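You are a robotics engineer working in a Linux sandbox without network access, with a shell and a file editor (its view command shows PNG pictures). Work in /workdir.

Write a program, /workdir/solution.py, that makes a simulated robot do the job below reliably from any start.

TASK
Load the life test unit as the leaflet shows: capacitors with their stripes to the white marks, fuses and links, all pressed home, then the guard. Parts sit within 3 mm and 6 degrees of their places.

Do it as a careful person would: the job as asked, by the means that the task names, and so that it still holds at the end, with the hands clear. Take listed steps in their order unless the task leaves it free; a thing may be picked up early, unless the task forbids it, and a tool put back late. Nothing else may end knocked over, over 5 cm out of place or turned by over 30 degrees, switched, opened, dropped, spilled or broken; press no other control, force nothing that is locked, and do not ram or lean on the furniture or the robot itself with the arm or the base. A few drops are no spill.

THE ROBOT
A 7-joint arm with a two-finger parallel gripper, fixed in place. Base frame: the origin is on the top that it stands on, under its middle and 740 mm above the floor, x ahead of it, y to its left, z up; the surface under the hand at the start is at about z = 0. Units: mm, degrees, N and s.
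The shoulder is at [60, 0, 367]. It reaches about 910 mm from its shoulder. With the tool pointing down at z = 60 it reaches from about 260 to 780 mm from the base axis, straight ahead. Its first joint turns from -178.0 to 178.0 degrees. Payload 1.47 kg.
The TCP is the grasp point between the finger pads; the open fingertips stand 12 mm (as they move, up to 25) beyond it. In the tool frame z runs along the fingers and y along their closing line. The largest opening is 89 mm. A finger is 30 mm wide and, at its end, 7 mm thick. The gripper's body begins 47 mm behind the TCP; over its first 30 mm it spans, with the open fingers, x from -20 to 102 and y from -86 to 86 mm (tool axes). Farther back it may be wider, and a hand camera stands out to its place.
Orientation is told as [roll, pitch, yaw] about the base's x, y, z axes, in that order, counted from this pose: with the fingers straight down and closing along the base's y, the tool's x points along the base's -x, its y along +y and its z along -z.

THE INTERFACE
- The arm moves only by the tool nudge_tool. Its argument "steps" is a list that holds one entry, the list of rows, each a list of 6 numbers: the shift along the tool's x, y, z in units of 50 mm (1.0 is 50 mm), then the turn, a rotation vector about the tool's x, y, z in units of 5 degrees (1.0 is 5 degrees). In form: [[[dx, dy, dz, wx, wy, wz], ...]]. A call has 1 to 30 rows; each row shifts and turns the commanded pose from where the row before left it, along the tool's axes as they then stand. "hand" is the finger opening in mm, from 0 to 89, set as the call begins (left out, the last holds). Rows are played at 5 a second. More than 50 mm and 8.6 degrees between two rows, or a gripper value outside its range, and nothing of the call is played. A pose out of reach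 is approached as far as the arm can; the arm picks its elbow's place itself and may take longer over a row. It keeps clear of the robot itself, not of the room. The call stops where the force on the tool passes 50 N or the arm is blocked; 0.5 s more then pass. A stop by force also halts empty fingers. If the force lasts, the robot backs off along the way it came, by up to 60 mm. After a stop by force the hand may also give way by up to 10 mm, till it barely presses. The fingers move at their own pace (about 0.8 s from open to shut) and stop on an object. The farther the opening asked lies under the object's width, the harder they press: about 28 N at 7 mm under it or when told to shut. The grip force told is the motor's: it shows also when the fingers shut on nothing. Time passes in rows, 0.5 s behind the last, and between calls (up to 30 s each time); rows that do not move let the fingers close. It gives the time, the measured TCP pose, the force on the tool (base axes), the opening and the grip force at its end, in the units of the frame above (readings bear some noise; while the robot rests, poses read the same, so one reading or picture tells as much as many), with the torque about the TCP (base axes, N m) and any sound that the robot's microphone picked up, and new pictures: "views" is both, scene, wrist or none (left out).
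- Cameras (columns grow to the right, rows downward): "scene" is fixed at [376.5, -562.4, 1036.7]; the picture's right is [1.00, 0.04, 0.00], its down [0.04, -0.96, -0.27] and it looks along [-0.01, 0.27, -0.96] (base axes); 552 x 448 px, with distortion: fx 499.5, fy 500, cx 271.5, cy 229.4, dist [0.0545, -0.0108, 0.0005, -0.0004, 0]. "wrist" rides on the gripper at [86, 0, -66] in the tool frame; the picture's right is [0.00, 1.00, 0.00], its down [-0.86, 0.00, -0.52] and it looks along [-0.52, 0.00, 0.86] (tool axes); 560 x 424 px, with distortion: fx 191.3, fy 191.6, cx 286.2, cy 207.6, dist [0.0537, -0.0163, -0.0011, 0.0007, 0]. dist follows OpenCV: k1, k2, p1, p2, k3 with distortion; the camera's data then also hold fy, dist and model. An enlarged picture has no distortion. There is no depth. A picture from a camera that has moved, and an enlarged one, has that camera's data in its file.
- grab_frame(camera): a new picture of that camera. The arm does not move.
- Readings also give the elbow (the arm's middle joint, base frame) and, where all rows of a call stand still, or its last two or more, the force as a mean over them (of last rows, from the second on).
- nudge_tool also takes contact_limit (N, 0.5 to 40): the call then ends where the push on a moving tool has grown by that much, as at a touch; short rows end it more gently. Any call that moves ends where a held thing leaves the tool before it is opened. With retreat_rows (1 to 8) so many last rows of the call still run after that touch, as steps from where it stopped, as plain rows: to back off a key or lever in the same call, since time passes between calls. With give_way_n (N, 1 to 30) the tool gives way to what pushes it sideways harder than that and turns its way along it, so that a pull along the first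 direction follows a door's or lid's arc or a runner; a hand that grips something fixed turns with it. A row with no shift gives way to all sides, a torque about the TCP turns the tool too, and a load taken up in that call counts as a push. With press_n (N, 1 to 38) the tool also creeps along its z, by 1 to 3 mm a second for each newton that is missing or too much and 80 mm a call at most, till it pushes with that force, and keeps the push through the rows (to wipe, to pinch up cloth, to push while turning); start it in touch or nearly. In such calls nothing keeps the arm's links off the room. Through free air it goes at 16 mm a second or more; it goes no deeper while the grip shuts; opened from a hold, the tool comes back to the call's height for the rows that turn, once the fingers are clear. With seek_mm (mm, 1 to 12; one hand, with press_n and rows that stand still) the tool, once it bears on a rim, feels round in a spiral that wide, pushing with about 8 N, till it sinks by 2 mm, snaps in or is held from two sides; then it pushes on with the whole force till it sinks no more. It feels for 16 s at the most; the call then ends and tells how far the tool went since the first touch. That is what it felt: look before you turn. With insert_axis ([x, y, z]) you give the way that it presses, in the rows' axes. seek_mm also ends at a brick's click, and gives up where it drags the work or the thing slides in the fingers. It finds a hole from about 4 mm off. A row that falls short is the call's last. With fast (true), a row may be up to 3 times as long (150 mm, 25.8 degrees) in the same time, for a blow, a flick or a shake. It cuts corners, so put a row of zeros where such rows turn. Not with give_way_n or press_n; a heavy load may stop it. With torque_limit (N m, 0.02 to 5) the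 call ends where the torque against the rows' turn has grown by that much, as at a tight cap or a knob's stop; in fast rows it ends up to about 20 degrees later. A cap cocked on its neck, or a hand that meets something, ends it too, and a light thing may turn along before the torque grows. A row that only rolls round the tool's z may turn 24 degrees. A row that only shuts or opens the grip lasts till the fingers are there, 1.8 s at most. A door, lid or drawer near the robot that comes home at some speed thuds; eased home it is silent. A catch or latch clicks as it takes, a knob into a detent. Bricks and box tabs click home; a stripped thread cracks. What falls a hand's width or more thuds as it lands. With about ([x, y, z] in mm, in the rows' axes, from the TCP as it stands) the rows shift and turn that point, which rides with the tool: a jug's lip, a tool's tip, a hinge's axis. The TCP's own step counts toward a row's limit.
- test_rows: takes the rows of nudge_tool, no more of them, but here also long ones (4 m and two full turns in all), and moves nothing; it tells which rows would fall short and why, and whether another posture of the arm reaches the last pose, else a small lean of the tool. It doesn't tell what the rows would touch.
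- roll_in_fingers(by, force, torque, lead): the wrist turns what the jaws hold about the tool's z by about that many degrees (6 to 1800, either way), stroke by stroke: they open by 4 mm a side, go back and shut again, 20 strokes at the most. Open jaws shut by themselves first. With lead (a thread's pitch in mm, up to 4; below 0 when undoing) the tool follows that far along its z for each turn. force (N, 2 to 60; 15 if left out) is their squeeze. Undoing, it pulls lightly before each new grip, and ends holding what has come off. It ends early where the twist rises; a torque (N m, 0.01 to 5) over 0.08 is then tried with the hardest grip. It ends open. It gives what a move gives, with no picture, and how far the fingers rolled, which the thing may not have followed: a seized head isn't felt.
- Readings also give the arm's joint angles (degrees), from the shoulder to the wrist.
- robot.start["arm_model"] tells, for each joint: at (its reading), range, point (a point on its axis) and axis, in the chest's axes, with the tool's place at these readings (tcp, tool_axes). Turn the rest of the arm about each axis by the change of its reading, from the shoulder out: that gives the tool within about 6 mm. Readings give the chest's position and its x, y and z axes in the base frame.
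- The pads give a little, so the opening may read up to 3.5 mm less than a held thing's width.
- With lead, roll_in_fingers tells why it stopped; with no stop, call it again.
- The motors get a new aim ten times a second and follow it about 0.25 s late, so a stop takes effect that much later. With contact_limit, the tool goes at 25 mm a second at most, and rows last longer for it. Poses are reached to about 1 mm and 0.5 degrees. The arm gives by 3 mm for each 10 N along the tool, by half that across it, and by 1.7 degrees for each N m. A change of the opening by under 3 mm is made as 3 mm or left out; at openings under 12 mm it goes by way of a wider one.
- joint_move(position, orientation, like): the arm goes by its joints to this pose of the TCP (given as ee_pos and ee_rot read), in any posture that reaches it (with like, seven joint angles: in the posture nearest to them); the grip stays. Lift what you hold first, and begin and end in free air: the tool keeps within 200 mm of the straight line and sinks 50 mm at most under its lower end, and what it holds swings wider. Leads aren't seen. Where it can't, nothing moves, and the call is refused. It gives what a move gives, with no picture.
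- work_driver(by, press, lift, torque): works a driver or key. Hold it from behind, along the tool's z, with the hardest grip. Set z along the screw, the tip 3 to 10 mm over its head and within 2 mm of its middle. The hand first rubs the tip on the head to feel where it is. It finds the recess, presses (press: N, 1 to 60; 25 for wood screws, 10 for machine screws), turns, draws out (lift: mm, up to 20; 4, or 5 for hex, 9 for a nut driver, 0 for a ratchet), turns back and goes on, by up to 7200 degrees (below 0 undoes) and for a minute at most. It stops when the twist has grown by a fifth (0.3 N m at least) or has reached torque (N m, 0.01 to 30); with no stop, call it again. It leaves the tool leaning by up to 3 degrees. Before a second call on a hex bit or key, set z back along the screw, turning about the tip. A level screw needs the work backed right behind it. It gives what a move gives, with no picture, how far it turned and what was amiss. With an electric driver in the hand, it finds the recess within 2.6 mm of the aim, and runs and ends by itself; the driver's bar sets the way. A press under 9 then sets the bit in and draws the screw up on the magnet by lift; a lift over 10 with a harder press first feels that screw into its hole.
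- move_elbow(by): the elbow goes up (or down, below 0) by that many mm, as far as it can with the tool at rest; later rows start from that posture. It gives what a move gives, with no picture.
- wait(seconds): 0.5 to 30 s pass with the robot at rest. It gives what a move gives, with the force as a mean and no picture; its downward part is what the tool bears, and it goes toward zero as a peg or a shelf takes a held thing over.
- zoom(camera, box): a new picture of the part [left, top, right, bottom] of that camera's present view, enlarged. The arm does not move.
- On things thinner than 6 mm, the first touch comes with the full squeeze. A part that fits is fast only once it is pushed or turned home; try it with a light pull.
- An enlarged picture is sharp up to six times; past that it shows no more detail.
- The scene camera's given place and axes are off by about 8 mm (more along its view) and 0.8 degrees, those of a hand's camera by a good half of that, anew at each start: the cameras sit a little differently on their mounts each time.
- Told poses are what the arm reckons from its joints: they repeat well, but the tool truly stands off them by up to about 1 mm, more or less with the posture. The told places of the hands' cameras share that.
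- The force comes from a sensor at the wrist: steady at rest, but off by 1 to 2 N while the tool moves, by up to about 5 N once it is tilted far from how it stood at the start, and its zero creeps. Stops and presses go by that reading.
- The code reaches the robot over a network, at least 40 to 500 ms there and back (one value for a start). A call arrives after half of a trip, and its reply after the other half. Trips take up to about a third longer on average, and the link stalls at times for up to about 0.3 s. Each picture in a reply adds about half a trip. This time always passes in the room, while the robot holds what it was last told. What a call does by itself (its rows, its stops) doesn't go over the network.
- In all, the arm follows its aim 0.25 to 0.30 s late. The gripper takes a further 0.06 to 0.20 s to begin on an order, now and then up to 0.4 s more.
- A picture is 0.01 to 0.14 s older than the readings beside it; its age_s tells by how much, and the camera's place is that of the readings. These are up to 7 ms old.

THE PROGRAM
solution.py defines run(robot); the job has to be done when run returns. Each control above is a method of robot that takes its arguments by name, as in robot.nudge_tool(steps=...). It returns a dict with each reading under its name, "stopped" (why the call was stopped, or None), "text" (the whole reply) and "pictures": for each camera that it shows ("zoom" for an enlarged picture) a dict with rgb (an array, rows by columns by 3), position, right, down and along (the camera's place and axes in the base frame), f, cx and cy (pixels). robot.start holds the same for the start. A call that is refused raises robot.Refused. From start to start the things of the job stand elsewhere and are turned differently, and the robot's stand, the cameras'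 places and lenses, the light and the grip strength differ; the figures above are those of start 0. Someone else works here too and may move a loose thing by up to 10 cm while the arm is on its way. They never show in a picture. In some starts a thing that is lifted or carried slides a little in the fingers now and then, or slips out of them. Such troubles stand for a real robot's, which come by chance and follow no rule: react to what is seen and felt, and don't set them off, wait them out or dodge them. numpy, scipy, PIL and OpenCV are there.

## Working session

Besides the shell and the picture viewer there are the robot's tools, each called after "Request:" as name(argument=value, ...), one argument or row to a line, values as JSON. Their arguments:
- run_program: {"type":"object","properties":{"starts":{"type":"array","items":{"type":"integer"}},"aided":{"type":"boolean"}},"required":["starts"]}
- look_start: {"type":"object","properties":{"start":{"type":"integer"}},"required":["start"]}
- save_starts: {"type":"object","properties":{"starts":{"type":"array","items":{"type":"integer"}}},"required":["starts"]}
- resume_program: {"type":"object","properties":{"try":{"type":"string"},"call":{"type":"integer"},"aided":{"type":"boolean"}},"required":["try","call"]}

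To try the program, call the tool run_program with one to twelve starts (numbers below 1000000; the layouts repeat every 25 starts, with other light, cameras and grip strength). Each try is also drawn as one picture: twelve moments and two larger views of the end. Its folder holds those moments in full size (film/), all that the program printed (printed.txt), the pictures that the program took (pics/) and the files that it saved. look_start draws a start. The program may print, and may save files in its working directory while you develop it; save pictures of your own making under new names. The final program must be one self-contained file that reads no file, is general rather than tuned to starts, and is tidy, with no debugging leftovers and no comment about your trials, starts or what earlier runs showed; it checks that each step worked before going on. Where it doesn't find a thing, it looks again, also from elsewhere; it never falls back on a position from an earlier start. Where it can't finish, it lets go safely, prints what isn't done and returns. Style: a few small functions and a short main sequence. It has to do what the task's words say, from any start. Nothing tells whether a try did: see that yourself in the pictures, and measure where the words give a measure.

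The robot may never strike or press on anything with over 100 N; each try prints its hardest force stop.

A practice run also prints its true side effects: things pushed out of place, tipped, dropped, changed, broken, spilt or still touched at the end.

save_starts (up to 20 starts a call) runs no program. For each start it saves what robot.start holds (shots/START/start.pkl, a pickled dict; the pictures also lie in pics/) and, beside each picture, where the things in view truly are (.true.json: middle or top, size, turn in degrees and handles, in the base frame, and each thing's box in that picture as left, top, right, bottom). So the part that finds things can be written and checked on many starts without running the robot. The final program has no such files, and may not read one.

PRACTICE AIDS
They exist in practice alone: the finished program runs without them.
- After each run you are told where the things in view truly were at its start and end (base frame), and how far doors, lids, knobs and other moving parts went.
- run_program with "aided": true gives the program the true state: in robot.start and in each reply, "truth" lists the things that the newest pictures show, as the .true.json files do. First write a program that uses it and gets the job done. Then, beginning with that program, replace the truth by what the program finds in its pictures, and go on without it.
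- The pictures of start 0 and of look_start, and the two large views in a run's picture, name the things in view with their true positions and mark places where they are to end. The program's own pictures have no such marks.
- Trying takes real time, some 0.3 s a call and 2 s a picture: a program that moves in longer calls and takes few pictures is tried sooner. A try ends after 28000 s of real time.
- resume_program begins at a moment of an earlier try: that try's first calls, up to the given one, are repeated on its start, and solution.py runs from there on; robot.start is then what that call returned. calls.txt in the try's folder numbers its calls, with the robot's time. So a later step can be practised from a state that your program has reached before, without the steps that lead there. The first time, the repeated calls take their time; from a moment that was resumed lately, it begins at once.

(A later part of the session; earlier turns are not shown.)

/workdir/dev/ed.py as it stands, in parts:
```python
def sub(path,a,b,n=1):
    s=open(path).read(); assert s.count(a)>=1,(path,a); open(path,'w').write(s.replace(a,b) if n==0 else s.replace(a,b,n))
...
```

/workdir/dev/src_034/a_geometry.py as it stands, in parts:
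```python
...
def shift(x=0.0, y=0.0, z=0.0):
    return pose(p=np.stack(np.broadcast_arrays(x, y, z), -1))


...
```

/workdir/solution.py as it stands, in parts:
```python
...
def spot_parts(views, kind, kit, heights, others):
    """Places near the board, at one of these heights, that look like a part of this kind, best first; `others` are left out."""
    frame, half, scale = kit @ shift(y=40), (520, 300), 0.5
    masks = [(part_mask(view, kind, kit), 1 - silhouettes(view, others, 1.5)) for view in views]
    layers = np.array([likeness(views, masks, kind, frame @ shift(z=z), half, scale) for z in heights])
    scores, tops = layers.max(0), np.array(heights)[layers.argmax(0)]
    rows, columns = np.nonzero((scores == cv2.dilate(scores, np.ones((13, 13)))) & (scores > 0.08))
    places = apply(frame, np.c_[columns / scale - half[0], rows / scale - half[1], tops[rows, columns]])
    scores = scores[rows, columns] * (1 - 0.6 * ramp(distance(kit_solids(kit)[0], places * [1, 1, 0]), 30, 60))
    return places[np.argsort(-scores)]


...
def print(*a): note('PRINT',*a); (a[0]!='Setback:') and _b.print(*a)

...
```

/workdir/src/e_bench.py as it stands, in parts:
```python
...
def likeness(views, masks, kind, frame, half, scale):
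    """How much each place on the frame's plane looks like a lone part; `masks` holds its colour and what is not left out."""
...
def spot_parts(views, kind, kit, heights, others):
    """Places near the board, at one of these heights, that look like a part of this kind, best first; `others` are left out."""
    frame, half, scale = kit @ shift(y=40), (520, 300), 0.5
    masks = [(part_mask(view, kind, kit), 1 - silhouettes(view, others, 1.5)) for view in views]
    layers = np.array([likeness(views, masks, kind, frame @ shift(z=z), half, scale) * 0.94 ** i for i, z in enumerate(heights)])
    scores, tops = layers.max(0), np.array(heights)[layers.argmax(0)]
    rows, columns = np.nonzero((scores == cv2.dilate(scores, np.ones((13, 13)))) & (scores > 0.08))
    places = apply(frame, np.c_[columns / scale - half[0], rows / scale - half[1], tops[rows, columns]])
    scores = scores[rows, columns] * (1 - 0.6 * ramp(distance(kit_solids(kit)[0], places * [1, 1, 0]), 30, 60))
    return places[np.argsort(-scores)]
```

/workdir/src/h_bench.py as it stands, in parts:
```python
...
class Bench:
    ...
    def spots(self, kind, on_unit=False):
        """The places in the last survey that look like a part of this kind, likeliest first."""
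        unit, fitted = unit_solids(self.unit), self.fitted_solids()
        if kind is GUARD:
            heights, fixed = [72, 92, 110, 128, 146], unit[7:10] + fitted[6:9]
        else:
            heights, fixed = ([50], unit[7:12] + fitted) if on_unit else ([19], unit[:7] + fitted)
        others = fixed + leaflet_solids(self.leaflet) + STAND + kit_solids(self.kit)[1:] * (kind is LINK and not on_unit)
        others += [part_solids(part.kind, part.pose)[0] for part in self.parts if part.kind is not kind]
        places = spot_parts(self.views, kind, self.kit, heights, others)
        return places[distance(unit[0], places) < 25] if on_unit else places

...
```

```bash
cd /workdir; export OMP_NUM_THREADS=1 OPENBLAS_NUM_THREADS=1; cp src/e_bench.py /tmp/e_bench_old.py; python /tmp/t.py > /tmp/old.out 2>&1
python - <<'E'
exec(open('dev/ed.py').read())
sub('/workdir/src/e_bench.py',"""    layers = np.array([likeness(views, masks, kind, frame @ shift(z=z), half, scale) * 0.94 ** i for i, z in enumerate(heights)])
""","""    layers = np.array([likeness(views, masks, kind, frame @ shift(z=z), half, scale) for z in heights])
    layers[1:] *= 0.95
""")
E
python /tmp/t.py > /tmp/new.out 2>&1; cat /tmp/old.out; echo; cat /tmp/new.out
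```

```text
200 [[0.0, -1.0, 0.0], [-285.0, -7.0, 0.0], [20.0, 41.0, 56.0]] 1.6
201 [[1.0, 0.0, 0.0], [53.0, -104.0, 0.0], [55.0, -146.0, 0.0]] 1.6
202 [[-3.0, 1.0, 0.0], [-113.0, -33.0, 0.0], [-403.0, 478.0, 0.0]] 1.5
203 [[-1.0, -0.0, 0.0], [-27.0, -138.0, 20.0], [-69.0, -108.0, 0.0]] 1.6
204 [[-0.0, -0.0, 0.0], [-6.0, -50.0, 56.0], [-10.0, 74.0, 0.0]] 1.5
205 [[1.0, -1.0, 0.0], [-155.0, 83.0, 20.0], [-109.0, 99.0, 0.0]] 1.5
206 [[-0.0, -1.0, 0.0], [26.0, -185.0, 0.0], [-594.0, 55.0, 0.0]] 1.6
207 [[-2.0, -0.0, 0.0], [-54.0, -230.0, 0.0], [-22.0, -226.0, 0.0]] 1.6
208 [[0.0, 1.0, 0.0], [-190.0, -227.0, 0.0], [-582.0, 21.0, 0.0]] 1.6
209 [[0.0, -1.0, 0.0], [-39.0, -35.0, 74.0], [-106.0, 97.0, 0.0]] 1.7
210 [[0.0, 1.0, 0.0], [6.0, -109.0, 0.0], [-8.0, -51.0, 56.0]] 1.7
211 [[1.0, -1.0, 0.0], [21.0, 42.0, 56.0], [-139.0, 4.0, 0.0]] 1.6
1550 [[494.0, 93.0, 91.0], [128.0, 233.0, 71.0]]
1655 [[552.0, 113.0, 109.0], [164.0, 217.0, 71.0]]
1735 [[552.0, 113.0, 109.0], [164.0, 217.0, 71.0]]
1819 [[552.0, 113.0, 109.0], [164.0, 217.0, 71.0]]
1898 [[550.0, 117.0, 91.0], [164.0, 217.0, 71.0]]
1977 [[550.0, 117.0, 91.0], [164.0, 217.0, 71.0]]
2117 [[524.0, 107.0, 127.0], [510.0, 133.0, 71.0]]
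2214 [[524.0, 107.0, 127.0], [510.0, 135.0, 71.0]]
2363 [[628.0, 149.0, 91.0], [164.0, 217.0, 71.0]]
2484 [[514.0, 55.0, 91.0], [152.0, 201.0, 71.0]]
2579 [[504.0, 57.0, 127.0], [474.0, 83.0, 91.0]]
2676 [[494.0, 75.0, 109.0], [504.0, 57.0, 127.0]]
2775 [[504.0, 57.0, 127.0], [472.0, 83.0, 91.0]]
2860 [[564.0, 57.0, 71.0], [166.0, 191.0, 71.0]]
2951 [[576.0, 39.0, 91.0], [152.0, 201.0, 71.0]]
3004 [[562.0, 53.0, 71.0], [150.0, 191.0, 71.0]]

200 [[0.0, -1.0, 0.0], [20.0, 61.0, 74.0], [-285.0, -7.0, 0.0]] 1.8
201 [[1.0, 0.0, 0.0], [53.0, -104.0, 0.0], [55.0, -146.0, 0.0]] 1.8
202 [[-3.0, 1.0, 0.0], [-113.0, -33.0, 0.0], [-403.0, 478.0, 0.0]] 1.6
203 [[-1.0, -0.0, 0.0], [-27.0, -138.0, 20.0], [-69.0, -108.0, 0.0]] 1.6
204 [[-0.0, -0.0, 0.0], [-6.0, -50.0, 56.0], [-6.0, -64.0, 74.0]] 1.7
205 [[1.0, -1.0, 0.0], [-159.0, 79.0, 38.0], [-109.0, 99.0, 0.0]] 1.6
206 [[-0.0, -1.0, 0.0], [-0.0, 19.0, 38.0], [26.0, -185.0, 0.0]] 1.7
207 [[-2.0, -0.0, 0.0], [-54.0, -230.0, 0.0], [-22.0, -226.0, 0.0]] 1.3
208 [[0.0, 1.0, 0.0], [-190.0, -227.0, 0.0], [-582.0, 21.0, 0.0]] 1.6
209 [[0.0, -1.0, 0.0], [-39.0, -35.0, 74.0], [-106.0, 97.0, 0.0]] 1.5
210 [[0.0, 1.0, 0.0], [-10.0, -65.0, 74.0], [6.0, -109.0, 0.0]] 1.6
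211 [[1.0, -1.0, 0.0], [21.0, 62.0, 74.0], [21.0, 42.0, 56.0]] 1.6
1550 [[494.0, 93.0, 91.0], [128.0, 233.0, 71.0]]
1655 [[552.0, 113.0, 109.0], [558.0, 95.0, 145.0]]
1735 [[552.0, 113.0, 109.0], [560.0, 95.0, 145.0]]
1819 [[552.0, 113.0, 109.0], [560.0, 95.0, 145.0]]
1898 [[552.0, 113.0, 109.0], [560.0, 95.0, 145.0]]
1977 [[554.0, 113.0, 109.0], [560.0, 95.0, 145.0]]
2117 [[524.0, 107.0, 127.0], [510.0, 133.0, 71.0]]
2214 [[524.0, 107.0, 127.0], [510.0, 135.0, 71.0]]
2363 [[628.0, 149.0, 91.0], [654.0, 119.0, 145.0]]
2484 [[514.0, 59.0, 109.0], [152.0, 201.0, 71.0]]
2579 [[514.0, 39.0, 145.0], [504.0, 57.0, 127.0]]
2676 [[516.0, 39.0, 145.0], [504.0, 57.0, 127.0]]
2775 [[514.0, 39.0, 145.0], [504.0, 57.0, 127.0]]
2860 [[564.0, 57.0, 71.0], [166.0, 191.0, 71.0]]
2951 [[576.0, 39.0, 91.0], [568.0, 75.0, 145.0]]
3004 [[570.0, 47.0, 91.0], [150.0, 191.0, 71.0]]
```

```bash
cd /workdir; export OMP_NUM_THREADS=1 OPENBLAS_NUM_THREADS=1
python - <<'E'
exec(open('dev/ed.py').read())
sub('/workdir/src/h_bench.py',"[72, 92, 110, 128, 146]","[72, 92, 111, 130]")
E
python /tmp/t.py; python dev/final.py; python -c "
import importlib.util as u
s=u.spec_from_file_location('s','/workdir/solution.py'); m=u.module_from_spec(s); s.loader.exec_module(m); print('ok',m.run)"; cp solution.py dev/final_038.py; cp -r src dev/src_038; grep -n "note\b\|open(\|pickle" solution.py
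```

```text
200 [[0.0, -1.0, 0.0], [20.0, 41.0, 58.0], [-285.0, -7.0, 0.0]] 1.4
201 [[1.0, 0.0, 0.0], [53.0, -104.0, 0.0], [55.0, -146.0, 0.0]] 1.4
202 [[-3.0, 1.0, 0.0], [-113.0, -33.0, 0.0], [-22.0, 58.0, 58.0]] 1.4
203 [[-1.0, -0.0, 0.0], [-27.0, -138.0, 20.0], [-69.0, -108.0, 0.0]] 1.3
204 [[-0.0, -0.0, 0.0], [-6.0, -50.0, 58.0], [-10.0, 74.0, 0.0]] 1.3
205 [[1.0, -1.0, 0.0], [-159.0, 81.0, 39.0], [-109.0, 99.0, 0.0]] 1.3
206 [[-0.0, -1.0, 0.0], [-0.0, 21.0, 39.0], [26.0, -185.0, 0.0]] 1.4
207 [[-2.0, -0.0, 0.0], [-54.0, -230.0, 0.0], [-22.0, -226.0, 0.0]] 1.2
208 [[0.0, 1.0, 0.0], [-190.0, -227.0, 0.0], [-582.0, 21.0, 0.0]] 1.2
209 [[0.0, -1.0, 0.0], [-31.0, -29.0, 58.0], [-106.0, 97.0, 0.0]] 1.3
210 [[0.0, 1.0, 0.0], [-10.0, -51.0, 58.0], [6.0, -109.0, 0.0]] 1.3
211 [[1.0, -1.0, 0.0], [21.0, 45.0, 58.0], [-139.0, 4.0, 0.0]] 1.2
1550 [[494.0, 93.0, 91.0], [128.0, 233.0, 71.0]]
1655 [[554.0, 113.0, 110.0], [164.0, 217.0, 71.0]]
1735 [[554.0, 113.0, 110.0], [164.0, 217.0, 71.0]]
1819 [[554.0, 113.0, 110.0], [164.0, 217.0, 71.0]]
1898 [[554.0, 113.0, 110.0], [164.0, 217.0, 71.0]]
1977 [[554.0, 113.0, 110.0], [164.0, 217.0, 71.0]]
2117 [[524.0, 105.0, 129.0], [510.0, 133.0, 71.0]]
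2214 [[524.0, 107.0, 129.0], [510.0, 135.0, 71.0]]
2363 [[628.0, 149.0, 91.0], [164.0, 217.0, 71.0]]
2484 [[514.0, 59.0, 110.0], [152.0, 201.0, 71.0]]
2579 [[506.0, 55.0, 129.0], [222.0, 139.0, 71.0]]
2676 [[506.0, 55.0, 129.0], [494.0, 75.0, 110.0]]
2775 [[504.0, 55.0, 129.0], [220.0, 139.0, 71.0]]
2860 [[564.0, 57.0, 71.0], [166.0, 191.0, 71.0]]
2951 [[576.0, 39.0, 91.0], [152.0, 201.0, 71.0]]
3004 [[570.0, 47.0, 91.0], [150.0, 191.0, 71.0]]
unused top/defs: [] unused attrs: []
undefined: []
1993 lines; longest 144
ok <function run at 0x7f1de7e853a0>
```

Request:
run_program(
  starts=[212,213,214,215,216,217,218,219,220,221,222,223],
)

```text
start 212: the program ran to its end; ended at 2011 s after 1316 calls; force stops 0; side effects: none; picture: runs/038_start212/film.png
truly, at the start (base frame, mm): life test unit middle [384.0, -310.0, 30.0], turned 138.0 degrees; clear guard middle [646.0, -391.0, 48.0], turned -45.0 degrees; blue test capacitor middle [258.0, -117.0, 27.0], turned 28.0 degrees; brown test capacitor middle [508.0, -218.0, 25.0], turned 31.0 degrees; blue test capacitor middle [279.0, -220.0, 27.0], turned -89.0 degrees; brown test capacitor middle [137.0, -176.0, 25.0], turned -78.0 degrees; blue test capacitor middle [190.0, -62.0, 27.0], turned -87.0 degrees; brown test capacitor middle [360.0, -60.0, 25.0], turned -98.0 degrees; yellow plug-in fuse middle [548.0, -239.0, 17.0], turned -70.0 degrees; red plug-in fuse middle [546.0, -287.0, 17.0], turned -58.0 degrees; orange plug-in fuse middle [530.0, -189.0, 17.0], turned -44.0 degrees; white link plug middle [436.0, -519.0, 18.0], turned -158.0 degrees; white link plug middle [673.0, -296.0, 11.0], turned 142.0 degrees; red test lead middle [312.0, 192.0, 3.0]; leaflet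 middle [637.0, -62.0, 133.0], turned -43.0 degrees; red banana plug middle [217.0, 69.0, 6.0], turned -45.0 degrees
truly, at the end (base frame, mm): life test unit middle [384.0, -310.0, 30.0], turned 138.0 degrees; clear guard middle [363.0, -333.0, 72.0], turned -42.0 degrees; blue test capacitor middle [380.0, -315.0, 53.0], turned 138.0 degrees; brown test capacitor middle [423.0, -354.0, 49.0], turned 138.0 degrees; blue test capacitor middle [304.0, -313.0, 53.0], turned 138.0 degrees; brown test capacitor middle [337.0, -276.0, 49.0], turned 138.0 degrees; blue test capacitor middle [390.0, -391.0, 53.0], turned 138.0 degrees; brown test capacitor middle [347.0, -352.0, 49.0], turned 138.0 degrees; yellow plug-in fuse middle [460.0, -314.0, 47.0], turned -42.0 degrees; red plug-in fuse middle [417.0, -275.0, 47.0], turned 138.0 degrees; orange plug-in fuse middle [373.0, -236.0, 47.0], turned -42.0 degrees; white link plug middle [461.0, -269.0, 47.0], turned -42.0 degrees; white link plug middle [418.0, -230.0, 47.0], turned -42.0 degrees; life test kit board middle [414.0, -279.0, 13.0], turned -45.0 degrees; leaflet middle [637.0, -62.0, 133.0], turned -43.0 degrees
Setback: joint_move was refused: it found no way there; nothing moved
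Setback: the part has slipped out
Setback: no clear way for the arm
Setback: the part has slipped out
Setback: the arm was stopped on its way: the held thing left the tool; the commanded pose is now the measured one
Setback: the orange fuse does not go in
The unit is loaded and its guard is on.

start 213: the program ran to its end; ended at 2009 s after 1348 calls; force stops 1, the hardest at 50 N; side effects: none; picture: runs/038_start213/film.png
truly, at the start (base frame, mm): life test unit middle [393.0, -300.0, 30.0], turned -45.0 degrees; clear guard middle [646.0, -391.0, 48.0], turned -45.0 degrees; blue test capacitor middle [190.0, -52.0, 27.0], turned -156.0 degrees; brown test capacitor middle [166.0, -3.0, 12.0], turned 154.0 degrees; blue test capacitor middle [422.0, -122.0, 27.0], turned 7.0 degrees; brown test capacitor middle [193.0, -216.0, 25.0], turned -96.0 degrees; blue test capacitor middle [142.0, -200.0, 27.0], turned 35.0 degrees; brown test capacitor middle [330.0, -44.0, 25.0], turned -1.0 degrees; yellow plug-in fuse middle [321.0, -429.0, 9.0], turned -55.0 degrees; red plug-in fuse middle [544.0, -582.0, 17.0], turned -125.0 degrees; orange plug-in fuse middle [581.0, -443.0, 17.0], turned 30.0 degrees; white link plug middle [533.0, -403.0, 18.0], turned -138.0 degrees; white link plug middle [539.0, -233.0, 18.0], turned 49.0 degrees; leaflet middle [622.0, -40.0, 133.0], turned -51.0 degrees; life test kit board middle [414.0, -279.0, 13.0], turned -45.0 degrees; red banana plug middle [217.0, 69.0, 6.0], turned -45.0 degrees
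truly, at the end (base frame, mm): life test unit middle [393.0, -301.0, 30.0], turned -45.0 degrees; clear guard middle [414.0, -278.0, 72.0], turned -45.0 degrees; blue test capacitor middle [473.0, -302.0, 53.0], turned -45.0 degrees; brown test capacitor middle [438.0, -337.0, 49.0], turned -45.0 degrees; blue test capacitor middle [391.0, -220.0, 53.0], turned -45.0 degrees; brown test capacitor middle [356.0, -255.0, 49.0], turned -45.0 degrees; blue test capacitor middle [397.0, -296.0, 53.0], turned -45.0 degrees; brown test capacitor middle [432.0, -261.0, 49.0], turned -45.0 degrees; yellow plug-in fuse middle [318.0, -294.0, 47.0], turned 135.0 degrees; red plug-in fuse middle [359.0, -335.0, 47.0], turned -45.0 degrees; orange plug-in fuse middle [400.0, -376.0, 47.0], turned 135.0 degrees; white link plug middle [355.0, -379.0, 47.0], turned 135.0 degrees; white link plug middle [314.0, -338.0, 47.0], turned 135.0 degrees; life test kit board middle [414.0, -279.0, 13.0], turned -45.0 degrees; leaflet middle [622.0, -40.0, 133.0], turned -51.0 degrees
Setback: the brown capacitor does not go in
Setback: the part in the fingers can't be made out
Setback: the part has slipped out
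Setback: the part has slipped out
Setback: the link does not go in
The unit is loaded and its guard is on.

start 214: the program ran to its end; ended at 2785 s after 1478 calls; force stops 3, the hardest at 50 N; side effects: none; picture: runs/038_start214/film.png
truly, at the start (base frame, mm): life test unit middle [513.0, 96.0, 30.0], turned 84.0 degrees; clear guard middle [733.0, 180.0, 48.0], turned 0.0 degrees; blue test capacitor middle [189.0, 118.0, 27.0], turned 90.0 degrees; brown test capacitor middle [314.0, 210.0, 25.0], turned -95.0 degrees; blue test capacitor middle [231.0, 250.0, 27.0], turned 76.0 degrees; brown test capacitor middle [270.0, 188.0, 24.0], turned -55.0 degrees; blue test capacitor middle [284.0, 137.0, 27.0], turned 178.0 degrees; brown test capacitor middle [236.0, -3.0, 25.0], turned 71.0 degrees; yellow plug-in fuse middle [792.0, 101.0, 17.0], turned 26.0 degrees; red plug-in fuse middle [682.0, 91.0, 17.0], turned 86.0 degrees; orange plug-in fuse middle [548.0, -79.0, 10.0], turned -90.0 degrees; white link plug middle [589.0, 265.0, 12.0], turned -90.0 degrees; white link plug middle [743.0, -55.0, 18.0], turned -135.0 degrees; leaflet middle [484.0, 411.0, 133.0], turned -1.0 degrees; red banana plug middle [105.0, 202.0, 6.0], turned 0.0 degrees; red test lead middle [85.0, 356.0, 3.0]
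truly, at the end (base frame, mm): life test unit middle [513.0, 96.0, 30.0], turned 84.0 degrees; clear guard middle [482.0, 99.0, 72.0], turned 84.0 degrees; blue test capacitor middle [507.0, 97.0, 53.0], turned 84.0 degrees; brown test capacitor middle [458.0, 102.0, 49.0], turned 84.0 degrees; blue test capacitor middle [452.0, 44.0, 53.0], turned 84.0 degrees; brown test capacitor middle [502.0, 39.0, 49.0], turned 84.0 degrees; blue test capacitor middle [463.0, 160.0, 53.0], turned 84.0 degrees; brown test capacitor middle [513.0, 155.0, 49.0], turned 84.0 degrees; yellow plug-in fuse middle [555.0, 34.0, 47.0], turned -96.0 degrees; red plug-in fuse middle [561.0, 92.0, 47.0], turned 84.0 degrees; orange plug-in fuse middle [567.0, 149.0, 47.0], turned -96.0 degrees; white link plug middle [598.0, 117.0, 47.0], turned -96.0 degrees; white link plug middle [592.0, 59.0, 47.0], turned -96.0 degrees; life test kit board middle [490.0, 95.0, 13.0], turned 0.0 degrees; leaflet middle [484.0, 411.0, 133.0], turned -1.0 degrees
Setback: the arm was stopped on its way: the held thing left the tool; the commanded pose is now the measured one
Setback: no blue capacitor is there
Setback: the arm was stopped on its way: the held thing left the tool; the commanded pose is now the measured one
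Setback: the grip is not on the part
Setback: the grip is not on the part
Setback: the guard does not sit in its place
The unit is loaded and its guard is on.

start 215: the program ran to its end; ended at 2411 s after 1451 calls; force stops 0; side effects: none; picture: runs/038_start215/film.png
truly, at the start (base frame, mm): life test unit middle [479.0, 26.0, 30.0], turned -99.0 degrees; clear guard middle [733.0, 180.0, 48.0], turned 0.0 degrees; blue test capacitor middle [157.0, -2.0, 27.0], turned -26.0 degrees; brown test capacitor middle [322.0, 210.0, 25.0], turned -144.0 degrees; blue test capacitor middle [569.0, 237.0, 27.0], turned -4.0 degrees; brown test capacitor middle [306.0, 6.0, 25.0], turned 97.0 degrees; blue test capacitor middle [218.0, 116.0, 27.0], turned -48.0 degrees; brown test capacitor middle [217.0, 227.0, 25.0], turned -135.0 degrees; yellow plug-in fuse middle [803.0, 37.0, 17.0], turned -96.0 degrees; red plug-in fuse middle [698.0, -46.0, 17.0], turned -95.0 degrees; orange plug-in fuse middle [508.0, 178.0, 17.0], turned -2.0 degrees; white link plug middle [470.0, 208.0, 18.0], turned 148.0 degrees; white link plug middle [744.0, -83.0, 10.0], turned -143.0 degrees; leaflet middle [488.0, 439.0, 133.0], turned -2.0 degrees; life test kit board middle [490.0, 95.0, 13.0], turned 0.0 degrees; red banana plug middle [105.0, 202.0, 6.0], turned 0.0 degrees
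truly, at the end (base frame, mm): life test unit middle [480.0, 26.0, 30.0], turned -99.0 degrees; clear guard middle [510.0, 22.0, 72.0], turned -99.0 degrees; blue test capacitor middle [486.0, 25.0, 53.0], turned -99.0 degrees; brown test capacitor middle [535.0, 17.0, 49.0], turned -99.0 degrees; blue test capacitor middle [545.0, 74.0, 53.0], turned -99.0 degrees; brown test capacitor middle [476.0, -32.0, 49.0], turned -99.0 degrees; blue test capacitor middle [525.0, -40.0, 53.0], turned -99.0 degrees; brown test capacitor middle [495.0, 82.0, 49.0], turned -99.0 degrees; yellow plug-in fuse middle [442.0, 91.0, 47.0], turned 81.0 degrees; red plug-in fuse middle [432.0, 34.0, 47.0], turned -99.0 degrees; orange plug-in fuse middle [423.0, -23.0, 47.0], turned 81.0 degrees; white link plug middle [394.0, 11.0, 47.0], turned 81.0 degrees; white link plug middle [404.0, 68.0, 47.0], turned 81.0 degrees; life test kit board middle [490.0, 95.0, 13.0], turned 0.0 degrees; leaflet middle [488.0, 439.0, 133.0], turned -2.0 degrees
Setback: the arm was stopped on its way: the held thing left the tool; the commanded pose is now the measured one
Setback: the fingers did not get down to the part
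Setback: the fingers did not get down to the part
Setback: the part in the fingers can't be made out
Setback: the pose is out of reach
Setback: the pose is out of reach
The unit is loaded and its guard is on.

start 216: the program ran to its end; ended at 2158 s after 1275 calls; force stops 0; side effects: none; picture: runs/038_start216/film.png
truly, at the start (base frame, mm): life test unit middle [529.0, 7.0, 28.0], turned 179.0 degrees; clear guard middle [287.0, -180.0, 48.0], turned -179.0 degrees; blue test capacitor middle [765.0, -195.0, 27.0], turned -154.0 degrees; brown test capacitor middle [856.0, -184.0, 24.0], turned -16.0 degrees; blue test capacitor middle [498.0, -220.0, 27.0], turned -101.0 degrees; brown test capacitor middle [829.0, 8.0, 25.0], turned 31.0 degrees; blue test capacitor middle [836.0, -116.0, 27.0], turned -30.0 degrees; brown test capacitor middle [687.0, -110.0, 25.0], turned -78.0 degrees; yellow plug-in fuse middle [220.0, -45.0, 17.0], turned 10.0 degrees; red plug-in fuse middle [268.0, 39.0, 17.0], turned 10.0 degrees; orange plug-in fuse middle [428.0, -199.0, 17.0], turned 48.0 degrees; white link plug middle [334.0, 91.0, 6.0], turned -15.0 degrees; white link plug middle [317.0, -39.0, 18.0], turned -87.0 degrees; life test kit board middle [510.0, -95.0, 13.0], turned 180.0 degrees; leaflet middle [517.0, -439.0, 133.0], turned -173.0 degrees
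truly, at the end (base frame, mm): life test unit middle [530.0, 8.0, 28.0], turned 178.0 degrees; clear guard middle [529.0, -22.0, 71.0], turned 178.0 degrees; blue test capacitor middle [529.0, 2.0, 51.0], turned 178.0 degrees; brown test capacitor middle [471.0, 4.0, 47.0], turned 178.0 degrees; blue test capacitor middle [586.0, -49.0, 53.0], turned 178.0 degrees; brown test capacitor middle [528.0, -48.0, 49.0], turned 178.0 degrees; blue test capacitor middle [470.0, -46.0, 53.0], turned 178.0 degrees; brown test capacitor middle [587.0, 1.0, 47.0], turned 178.0 degrees; yellow plug-in fuse middle [589.0, 55.0, 44.0], turned -2.0 degrees; red plug-in fuse middle [531.0, 56.0, 44.0], turned 178.0 degrees; orange plug-in fuse middle [473.0, 58.0, 44.0], turned -2.0 degrees; white link plug middle [561.0, 89.0, 43.0], turned -2.0 degrees; white link plug middle [503.0, 91.0, 43.0], turned -2.0 degrees; life test kit board middle [510.0, -95.0, 13.0], turned 180.0 degrees; leaflet middle [517.0, -439.0, 133.0], turned -173.0 degrees
Setback: the orange fuse does not go in
The unit is loaded and its guard is on.

start 217: the program ran to its end; ended at 1776 s after 1149 calls; force stops 1, the hardest at 50 N; side effects: none; picture: runs/038_start217/film.png
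truly, at the start (base frame, mm): life test unit middle [490.0, 65.0, 30.0], turned 0.0 degrees; clear guard middle [733.0, 180.0, 48.0], turned 0.0 degrees; blue test capacitor middle [287.0, 164.0, 27.0], turned -6.0 degrees; brown test capacitor middle [289.0, 308.0, 13.0], turned -102.0 degrees; blue test capacitor middle [567.0, 201.0, 27.0], turned 16.0 degrees; blue test capacitor middle [286.0, 71.0, 27.0], turned -11.0 degrees; brown test capacitor middle [242.0, -37.0, 25.0], turned 130.0 degrees; yellow plug-in fuse middle [778.0, 101.0, 17.0], turned 44.0 degrees; red plug-in fuse middle [793.0, 20.0, 17.0], turned 65.0 degrees; orange plug-in fuse middle [660.0, 44.0, 17.0], turned 89.0 degrees; white link plug middle [488.0, 220.0, 18.0], turned -11.0 degrees; white link plug middle [751.0, -61.0, 18.0], turned 92.0 degrees; life test kit board middle [490.0, 95.0, 13.0], turned 0.0 degrees; leaflet middle [399.0, 416.0, 133.0], turned -6.0 degrees
truly, at the end (base frame, mm): life test unit middle [490.0, 65.0, 30.0], turned 0.0 degrees; clear guard middle [490.0, 96.0, 72.0], turned -180.0 degrees; blue test capacitor middle [432.0, 121.0, 53.0], turned 0.0 degrees; brown test capacitor middle [490.0, 121.0, 49.0], turned 0.0 degrees; blue test capacitor middle [548.0, 121.0, 53.0], turned 0.0 degrees; brown test capacitor middle [432.0, 71.0, 49.0], turned 0.0 degrees; blue test capacitor middle [490.0, 71.0, 53.0], turned 0.0 degrees; brown test capacitor middle [548.0, 71.0, 49.0], turned 0.0 degrees; yellow plug-in fuse middle [432.0, 17.0, 47.0], turned 180.0 degrees; red plug-in fuse middle [490.0, 17.0, 47.0], turned 0.0 degrees; orange plug-in fuse middle [548.0, 17.0, 47.0], turned 180.0 degrees; white link plug middle [461.0, -17.0, 47.0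], turned 180.0 degrees; white link plug middle [520.0, -17.0, 47.0], turned 180.0 degrees; life test kit board middle [490.0, 95.0, 13.0], turned 0.0 degrees; leaflet middle [399.0, 416.0, 133.0], turned -6.0 degrees
Setback: the part has slipped out
The unit is loaded and its guard is on.

start 218: the program ran to its end; ended at 2164 s after 1428 calls; force stops 0; side effects: none; picture: runs/038_start218/film.png
truly, at the start (base frame, mm): life test unit middle [490.0, 65.0, 30.0], turned 0.0 degrees; clear guard middle [733.0, 180.0, 48.0], turned 0.0 degrees; blue test capacitor middle [181.0, 206.0, 27.0], turned -82.0 degrees; brown test capacitor middle [343.0, 178.0, 24.0], turned 97.0 degrees; blue test capacitor middle [512.0, 212.0, 27.0], turned 15.0 degrees; brown test capacitor middle [288.0, 154.0, 24.0], turned -6.0 degrees; blue test capacitor middle [292.0, -17.0, 27.0], turned -95.0 degrees; brown test capacitor middle [185.0, 16.0, 25.0], turned -13.0 degrees; yellow plug-in fuse middle [717.0, -28.0, 17.0], turned 138.0 degrees; red plug-in fuse middle [795.0, 37.0, 17.0], turned 15.0 degrees; orange plug-in fuse middle [469.0, 269.0, 11.0], turned -65.0 degrees; white link plug middle [762.0, 97.0, 18.0], turned -85.0 degrees; white link plug middle [717.0, 30.0, 18.0], turned -122.0 degrees; leaflet middle [433.0, 410.0, 133.0], turned -3.0 degrees; life test kit board middle [490.0, 95.0, 13.0], turned 0.0 degrees
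truly, at the end (base frame, mm): life test unit middle [490.0, 65.0, 30.0], turned 0.0 degrees; clear guard middle [490.0, 97.0, 72.0], turned 0.0 degrees; blue test capacitor middle [490.0, 71.0, 53.0], turned 0.0 degrees; brown test capacitor middle [490.0, 121.0, 49.0], turned 0.0 degrees; blue test capacitor middle [548.0, 121.0, 53.0], turned 0.0 degrees; brown test capacitor middle [432.0, 71.0, 49.0], turned 0.0 degrees; blue test capacitor middle [432.0, 121.0, 53.0], turned 0.0 degrees; brown test capacitor middle [548.0, 71.0, 49.0], turned 0.0 degrees; yellow plug-in fuse middle [432.0, 17.0, 47.0], turned 0.0 degrees; red plug-in fuse middle [490.0, 17.0, 47.0], turned 180.0 degrees; orange plug-in fuse middle [548.0, 17.0, 47.0], turned 180.0 degrees; white link plug middle [519.0, -17.0, 47.0], turned 180.0 degrees; white link plug middle [461.0, -17.0, 47.0], turned 180.0 degrees; life test kit board middle [490.0, 95.0, 13.0], turned 0.0 degrees; leaflet middle [433.0, 410.0, 133.0], turned -3.0 degrees
Setback: the arm was stopped on its way: the held thing left the tool; the commanded pose is now the measured one
Setback: the part in the fingers can't be made out
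Setback: the part has slipped out
Setback: the part has slipped out
Setback: the arm was stopped on its way: the held thing left the tool; the commanded pose is now the measured one
Setback: the arm was stopped on its way: the held thing left the tool; the commanded pose is now the measured one
The unit is loaded and its guard is on.

start 219: the program ran to its end; ended at 1779 s after 1089 calls; force stops 0; side effects: none; picture: runs/038_start219/film.png
truly, at the start (base frame, mm): life test unit middle [476.0, -287.0, 30.0], turned -175.0 degrees; clear guard middle [370.0, -17.0, 48.0], turned 90.0 degrees; blue test capacitor middle [534.0, -523.0, 27.0], turned -48.0 degrees; brown test capacitor middle [298.0, -452.0, 24.0], turned -110.0 degrees; blue test capacitor middle [308.0, -599.0, 27.0], turned -125.0 degrees; brown test capacitor middle [556.0, -448.0, 25.0], turned 9.0 degrees; blue test capacitor middle [483.0, -521.0, 27.0], turned 83.0 degrees; brown test capacitor middle [598.0, -491.0, 24.0], turned 79.0 degrees; yellow plug-in fuse middle [598.0, 16.0, 17.0], turned 53.0 degrees; red plug-in fuse middle [272.0, -9.0, 5.0], turned 82.0 degrees; orange plug-in fuse middle [617.0, -111.0, 17.0], turned -32.0 degrees; white link plug middle [458.0, 4.0, 18.0], turned 115.0 degrees; white link plug middle [575.0, -81.0, 18.0], turned -96.0 degrees; life test kit board middle [455.0, -260.0, 13.0], turned 90.0 degrees; leaflet middle [151.0, -337.0, 133.0], turned 89.0 degrees
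truly, at the end (base frame, mm): life test unit middle [477.0, -287.0, 30.0], turned -175.0 degrees; clear guard middle [479.0, -318.0, 72.0], turned 5.0 degrees; blue test capacitor middle [424.0, -348.0, 53.0], turned -175.0 degrees; brown test capacitor middle [482.0, -343.0, 49.0], turned -175.0 degrees; blue test capacitor middle [477.0, -293.0, 53.0], turned -175.0 degrees; brown test capacitor middle [535.0, -288.0, 49.0], turned -175.0 degrees; blue test capacitor middle [539.0, -338.0, 53.0], turned -175.0 degrees; brown test capacitor middle [419.0, -298.0, 49.0], turned -175.0 degrees; yellow plug-in fuse middle [530.0, -234.0, 47.0], turned 5.0 degrees; red plug-in fuse middle [473.0, -239.0, 47.0], turned -175.0 degrees; orange plug-in fuse middle [415.0, -244.0, 47.0], turned 5.0 degrees; white link plug middle [441.0, -208.0, 47.0], turned 5.0 degrees; white link plug middle [498.0, -203.0, 47.0], turned 5.0 degrees; life test kit board middle [455.0, -260.0, 13.0], turned 90.0 degrees; leaflet middle [151.0, -337.0, 133.0], turned 89.0 degrees; red banana plug middle [348.0, -645.0, 6.0], turned 90.0 degrees
Setback: joint_move was refused: it found no way there; nothing moved
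The unit is loaded and its guard is on.

start 220: the program ran to its end; ended at 2374 s after 1546 calls; force stops 0; side effects: none; picture: runs/038_start220/film.png
truly, at the start (base frame, mm): life test unit middle [393.0, -300.0, 30.0], turned -45.0 degrees; clear guard middle [646.0, -391.0, 48.0], turned -45.0 degrees; blue test capacitor middle [268.0, -146.0, 27.0], turned -107.0 degrees; brown test capacitor middle [360.0, -147.0, 24.0], turned -66.0 degrees; blue test capacitor middle [482.0, -187.0, 27.0], turned -140.0 degrees; brown test capacitor middle [372.0, -74.0, 25.0], turned -16.0 degrees; blue test capacitor middle [191.0, -52.0, 27.0], turned -132.0 degrees; brown test capacitor middle [285.0, 23.0, 25.0], turned 99.0 degrees; yellow plug-in fuse middle [465.0, -541.0, 17.0], turned 135.0 degrees; red plug-in fuse middle [635.0, -486.0, 17.0], turned -24.0 degrees; orange plug-in fuse middle [574.0, -517.0, 17.0], turned -81.0 degrees; white link plug middle [536.0, -260.0, 18.0], turned -12.0 degrees; white link plug middle [379.0, -484.0, 11.0], turned -36.0 degrees; life test kit board middle [414.0, -279.0, 13.0], turned -45.0 degrees
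truly, at the end (base frame, mm): life test unit middle [393.0, -301.0, 30.0], turned -45.0 degrees; clear guard middle [414.0, -278.0, 72.0], turned -45.0 degrees; blue test capacitor middle [397.0, -296.0, 53.0], turned -45.0 degrees; brown test capacitor middle [438.0, -337.0, 49.0], turned -45.0 degrees; blue test capacitor middle [391.0, -220.0, 53.0], turned -45.0 degrees; brown test capacitor middle [432.0, -261.0, 49.0], turned -45.0 degrees; blue test capacitor middle [473.0, -302.0, 53.0], turned -45.0 degrees; brown test capacitor middle [356.0, -255.0, 49.0], turned -45.0 degrees; yellow plug-in fuse middle [318.0, -294.0, 47.0], turned 135.0 degrees; red plug-in fuse middle [359.0, -335.0, 47.0], turned 135.0 degrees; orange plug-in fuse middle [400.0, -375.0, 47.0], turned 135.0 degrees; white link plug middle [314.0, -338.0, 47.0], turned 135.0 degrees; white link plug middle [355.0, -379.0, 47.0], turned 135.0 degrees; life test kit board middle [414.0, -279.0, 13.0], turned -45.0 degrees; leaflet middle [646.0, -31.0, 133.0], turned -41.0 degrees
Setback: the arm was stopped on its way: the held thing left the tool; the commanded pose is now the measured one
Setback: the brown capacitor does not go in
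Setback: the brown capacitor does not go in
Setback: the arm was stopped on its way: the held thing left the tool; the commanded pose is now the measured one
Setback: the hand met something
Setback: the part in the fingers can't be made out
The unit is loaded and its guard is on.

start 221: the program ran to its end; ended at 2202 s after 1438 calls; force stops 0; side effects: none; picture: runs/038_start221/film.png
truly, at the start (base frame, mm): life test unit middle [490.0, 65.0, 30.0], turned 0.0 degrees; clear guard middle [733.0, 180.0, 48.0], turned 0.0 degrees; blue test capacitor middle [230.0, -14.0, 27.0], turned 12.0 degrees; brown test capacitor middle [324.0, 239.0, 24.0], turned -18.0 degrees; blue test capacitor middle [330.0, 95.0, 27.0], turned 55.0 degrees; brown test capacitor middle [209.0, 200.0, 25.0], turned 31.0 degrees; blue test capacitor middle [290.0, 14.0, 27.0], turned 38.0 degrees; brown test capacitor middle [269.0, 195.0, 25.0], turned -45.0 degrees; yellow plug-in fuse middle [500.0, 195.0, 17.0], turned 137.0 degrees; red plug-in fuse middle [526.0, -74.0, 10.0], turned -4.0 degrees; orange plug-in fuse middle [701.0, -56.0, 17.0], turned 91.0 degrees; white link plug middle [770.0, -64.0, 18.0], turned -130.0 degrees; white link plug middle [652.0, -46.0, 18.0], turned -117.0 degrees; life test kit board middle [490.0, 95.0, 13.0], turned 0.0 degrees
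truly, at the end (base frame, mm): life test unit middle [491.0, 65.0, 30.0], turned 0.0 degrees; clear guard middle [490.0, 96.0, 72.0], turned 0.0 degrees; blue test capacitor middle [549.0, 121.0, 53.0], turned 0.0 degrees; brown test capacitor middle [491.0, 121.0, 49.0], turned 0.0 degrees; blue test capacitor middle [491.0, 71.0, 53.0], turned 0.0 degrees; brown test capacitor middle [433.0, 71.0, 49.0], turned 0.0 degrees; blue test capacitor middle [433.0, 121.0, 53.0], turned 0.0 degrees; brown test capacitor middle [549.0, 71.0, 49.0], turned 0.0 degrees; yellow plug-in fuse middle [433.0, 17.0, 47.0], turned 180.0 degrees; red plug-in fuse middle [491.0, 17.0, 47.0], turned 180.0 degrees; orange plug-in fuse middle [549.0, 17.0, 47.0], turned 180.0 degrees; white link plug middle [520.0, -17.0, 47.0], turned 180.0 degrees; white link plug middle [461.0, -17.0, 47.0], turned 180.0 degrees; life test kit board middle [490.0, 95.0, 13.0], turned 0.0 degrees; leaflet middle [570.0, 430.0, 133.0], turned -5.0 degrees
Setback: the part has slipped out
Setback: the orange fuse does not go in
The unit is loaded and its guard is on.

start 222: the program ran to its end; ended at 2246 s after 1509 calls; force stops 1, the hardest at 50 N; side effects: none; picture: runs/038_start222/film.png
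truly, at the start (base frame, mm): life test unit middle [393.0, -300.0, 30.0], turned -45.0 degrees; clear guard middle [646.0, -391.0, 48.0], turned -45.0 degrees; blue test capacitor middle [328.0, -22.0, 27.0], turned 75.0 degrees; brown test capacitor middle [540.0, -210.0, 25.0], turned -16.0 degrees; blue test capacitor middle [243.0, 83.0, 15.0], turned 138.0 degrees; brown test capacitor middle [352.0, -75.0, 25.0], turned 87.0 degrees; blue test capacitor middle [134.0, -192.0, 27.0], turned 176.0 degrees; brown test capacitor middle [265.0, 14.0, 25.0], turned 109.0 degrees; yellow plug-in fuse middle [287.0, -397.0, 11.0], turned 46.0 degrees; red plug-in fuse middle [364.0, -467.0, 10.0], turned -40.0 degrees; orange plug-in fuse middle [544.0, -586.0, 17.0], turned 12.0 degrees; white link plug middle [476.0, -498.0, 18.0], turned -41.0 degrees; white link plug middle [575.0, -518.0, 18.0], turned 20.0 degrees; life test kit board middle [414.0, -279.0, 13.0], turned -45.0 degrees; leaflet middle [627.0, -18.0, 133.0], turned -50.0 degrees
truly, at the end (base frame, mm): life test unit middle [393.0, -301.0, 30.0], turned -45.0 degrees; clear guard middle [414.0, -278.0, 72.0], turned -45.0 degrees; blue test capacitor middle [391.0, -220.0, 53.0], turned -45.0 degrees; brown test capacitor middle [438.0, -337.0, 49.0], turned -45.0 degrees; blue test capacitor middle [397.0, -296.0, 53.0], turned -45.0 degrees; brown test capacitor middle [432.0, -261.0, 49.0], turned -45.0 degrees; blue test capacitor middle [473.0, -302.0, 53.0], turned -45.0 degrees; brown test capacitor middle [356.0, -255.0, 49.0], turned -45.0 degrees; yellow plug-in fuse middle [318.0, -294.0, 47.0], turned 135.0 degrees; red plug-in fuse middle [359.0, -335.0, 47.0], turned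 135.0 degrees; orange plug-in fuse middle [400.0, -375.0, 47.0], turned 135.0 degrees; white link plug middle [314.0, -338.0, 47.0], turned 135.0 degrees; white link plug middle [355.0, -379.0, 47.0], turned 135.0 degrees; life test kit board middle [414.0, -279.0, 13.0], turned -45.0 degrees; leaflet middle [627.0, -18.0, 133.0], turned -50.0 degrees
Setback: the arm was stopped on its way: the held thing left the tool; the commanded pose is now the measured one
Setback: the fingers did not get down to the part
Setback: the part has slipped out
Setback: the part has slipped out
Setback: the orange fuse does not go in
The unit is loaded and its guard is on.

start 223: the program ran to its end; ended at 1899 s after 1001 calls; force stops 0; side effects: none; picture: runs/038_start223/film.png
truly, at the start (base frame, mm): life test unit middle [393.0, -300.0, 30.0], turned -45.0 degrees; clear guard middle [646.0, -391.0, 48.0], turned -45.0 degrees; blue test capacitor middle [298.0, -12.0, 27.0], turned 5.0 degrees; brown test capacitor middle [477.0, -136.0, 25.0], turned -50.0 degrees; blue test capacitor middle [258.0, -214.0, 27.0], turned -44.0 degrees; brown test capacitor middle [252.0, -154.0, 24.0], turned -59.0 degrees; blue test capacitor middle [174.0, -46.0, 27.0], turned -177.0 degrees; brown test capacitor middle [205.0, -225.0, 25.0], turned 8.0 degrees; yellow plug-in fuse middle [562.0, -463.0, 29.0], turned -45.0 degrees; red plug-in fuse middle [454.0, -524.0, 17.0], turned -118.0 degrees; orange plug-in fuse middle [559.0, -288.0, 17.0], turned -136.0 degrees; white link plug middle [355.0, -452.0, 18.0], turned 156.0 degrees; white link plug middle [430.0, -490.0, 18.0], turned 95.0 degrees; life test kit board middle [414.0, -279.0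, 13.0], turned -45.0 degrees
truly, at the end (base frame, mm): life test unit middle [393.0, -301.0, 30.0], turned -45.0 degrees; clear guard middle [415.0, -278.0, 72.0], turned -45.0 degrees; blue test capacitor middle [474.0, -302.0, 53.0], turned -45.0 degrees; brown test capacitor middle [438.0, -338.0, 49.0], turned -45.0 degrees; blue test capacitor middle [391.0, -220.0, 53.0], turned -45.0 degrees; brown test capacitor middle [356.0, -256.0, 49.0], turned -45.0 degrees; blue test capacitor middle [397.0, -297.0, 53.0], turned -45.0 degrees; brown test capacitor middle [432.0, -261.0, 49.0], turned -45.0 degrees; yellow plug-in fuse middle [318.0, -294.0, 47.0], turned -45.0 degrees; red plug-in fuse middle [359.0, -335.0, 47.0], turned -45.0 degrees; orange plug-in fuse middle [400.0, -376.0, 47.0], turned 135.0 degrees; white link plug middle [356.0, -379.0, 47.0], turned 135.0 degrees; white link plug middle [314.0, -338.0, 47.0], turned 135.0 degrees; life test kit board middle [414.0, -279.0, 13.0], turned -45.0 degrees; leaflet middle [700.0, -91.0, 133.0], turned -30.0 degrees
The unit is loaded and its guard is on.
```

```bash
cd /workdir; cmp solution.py dev/final_038.py && echo same; ls runs/038_start216 | head; ls runs/038_start216/film | head -20
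```

```text
same
calls.txt
film
film.png
pics
printed.txt
solution.py
00_0s.png
01_48s.png
02_120s.png
03_192s.png
04_304s.png
05_463s.png
06_723s.png
07_898s.png
08_1110s.png
09_1367s.png
10_1775s.png
11_2158s.png
```

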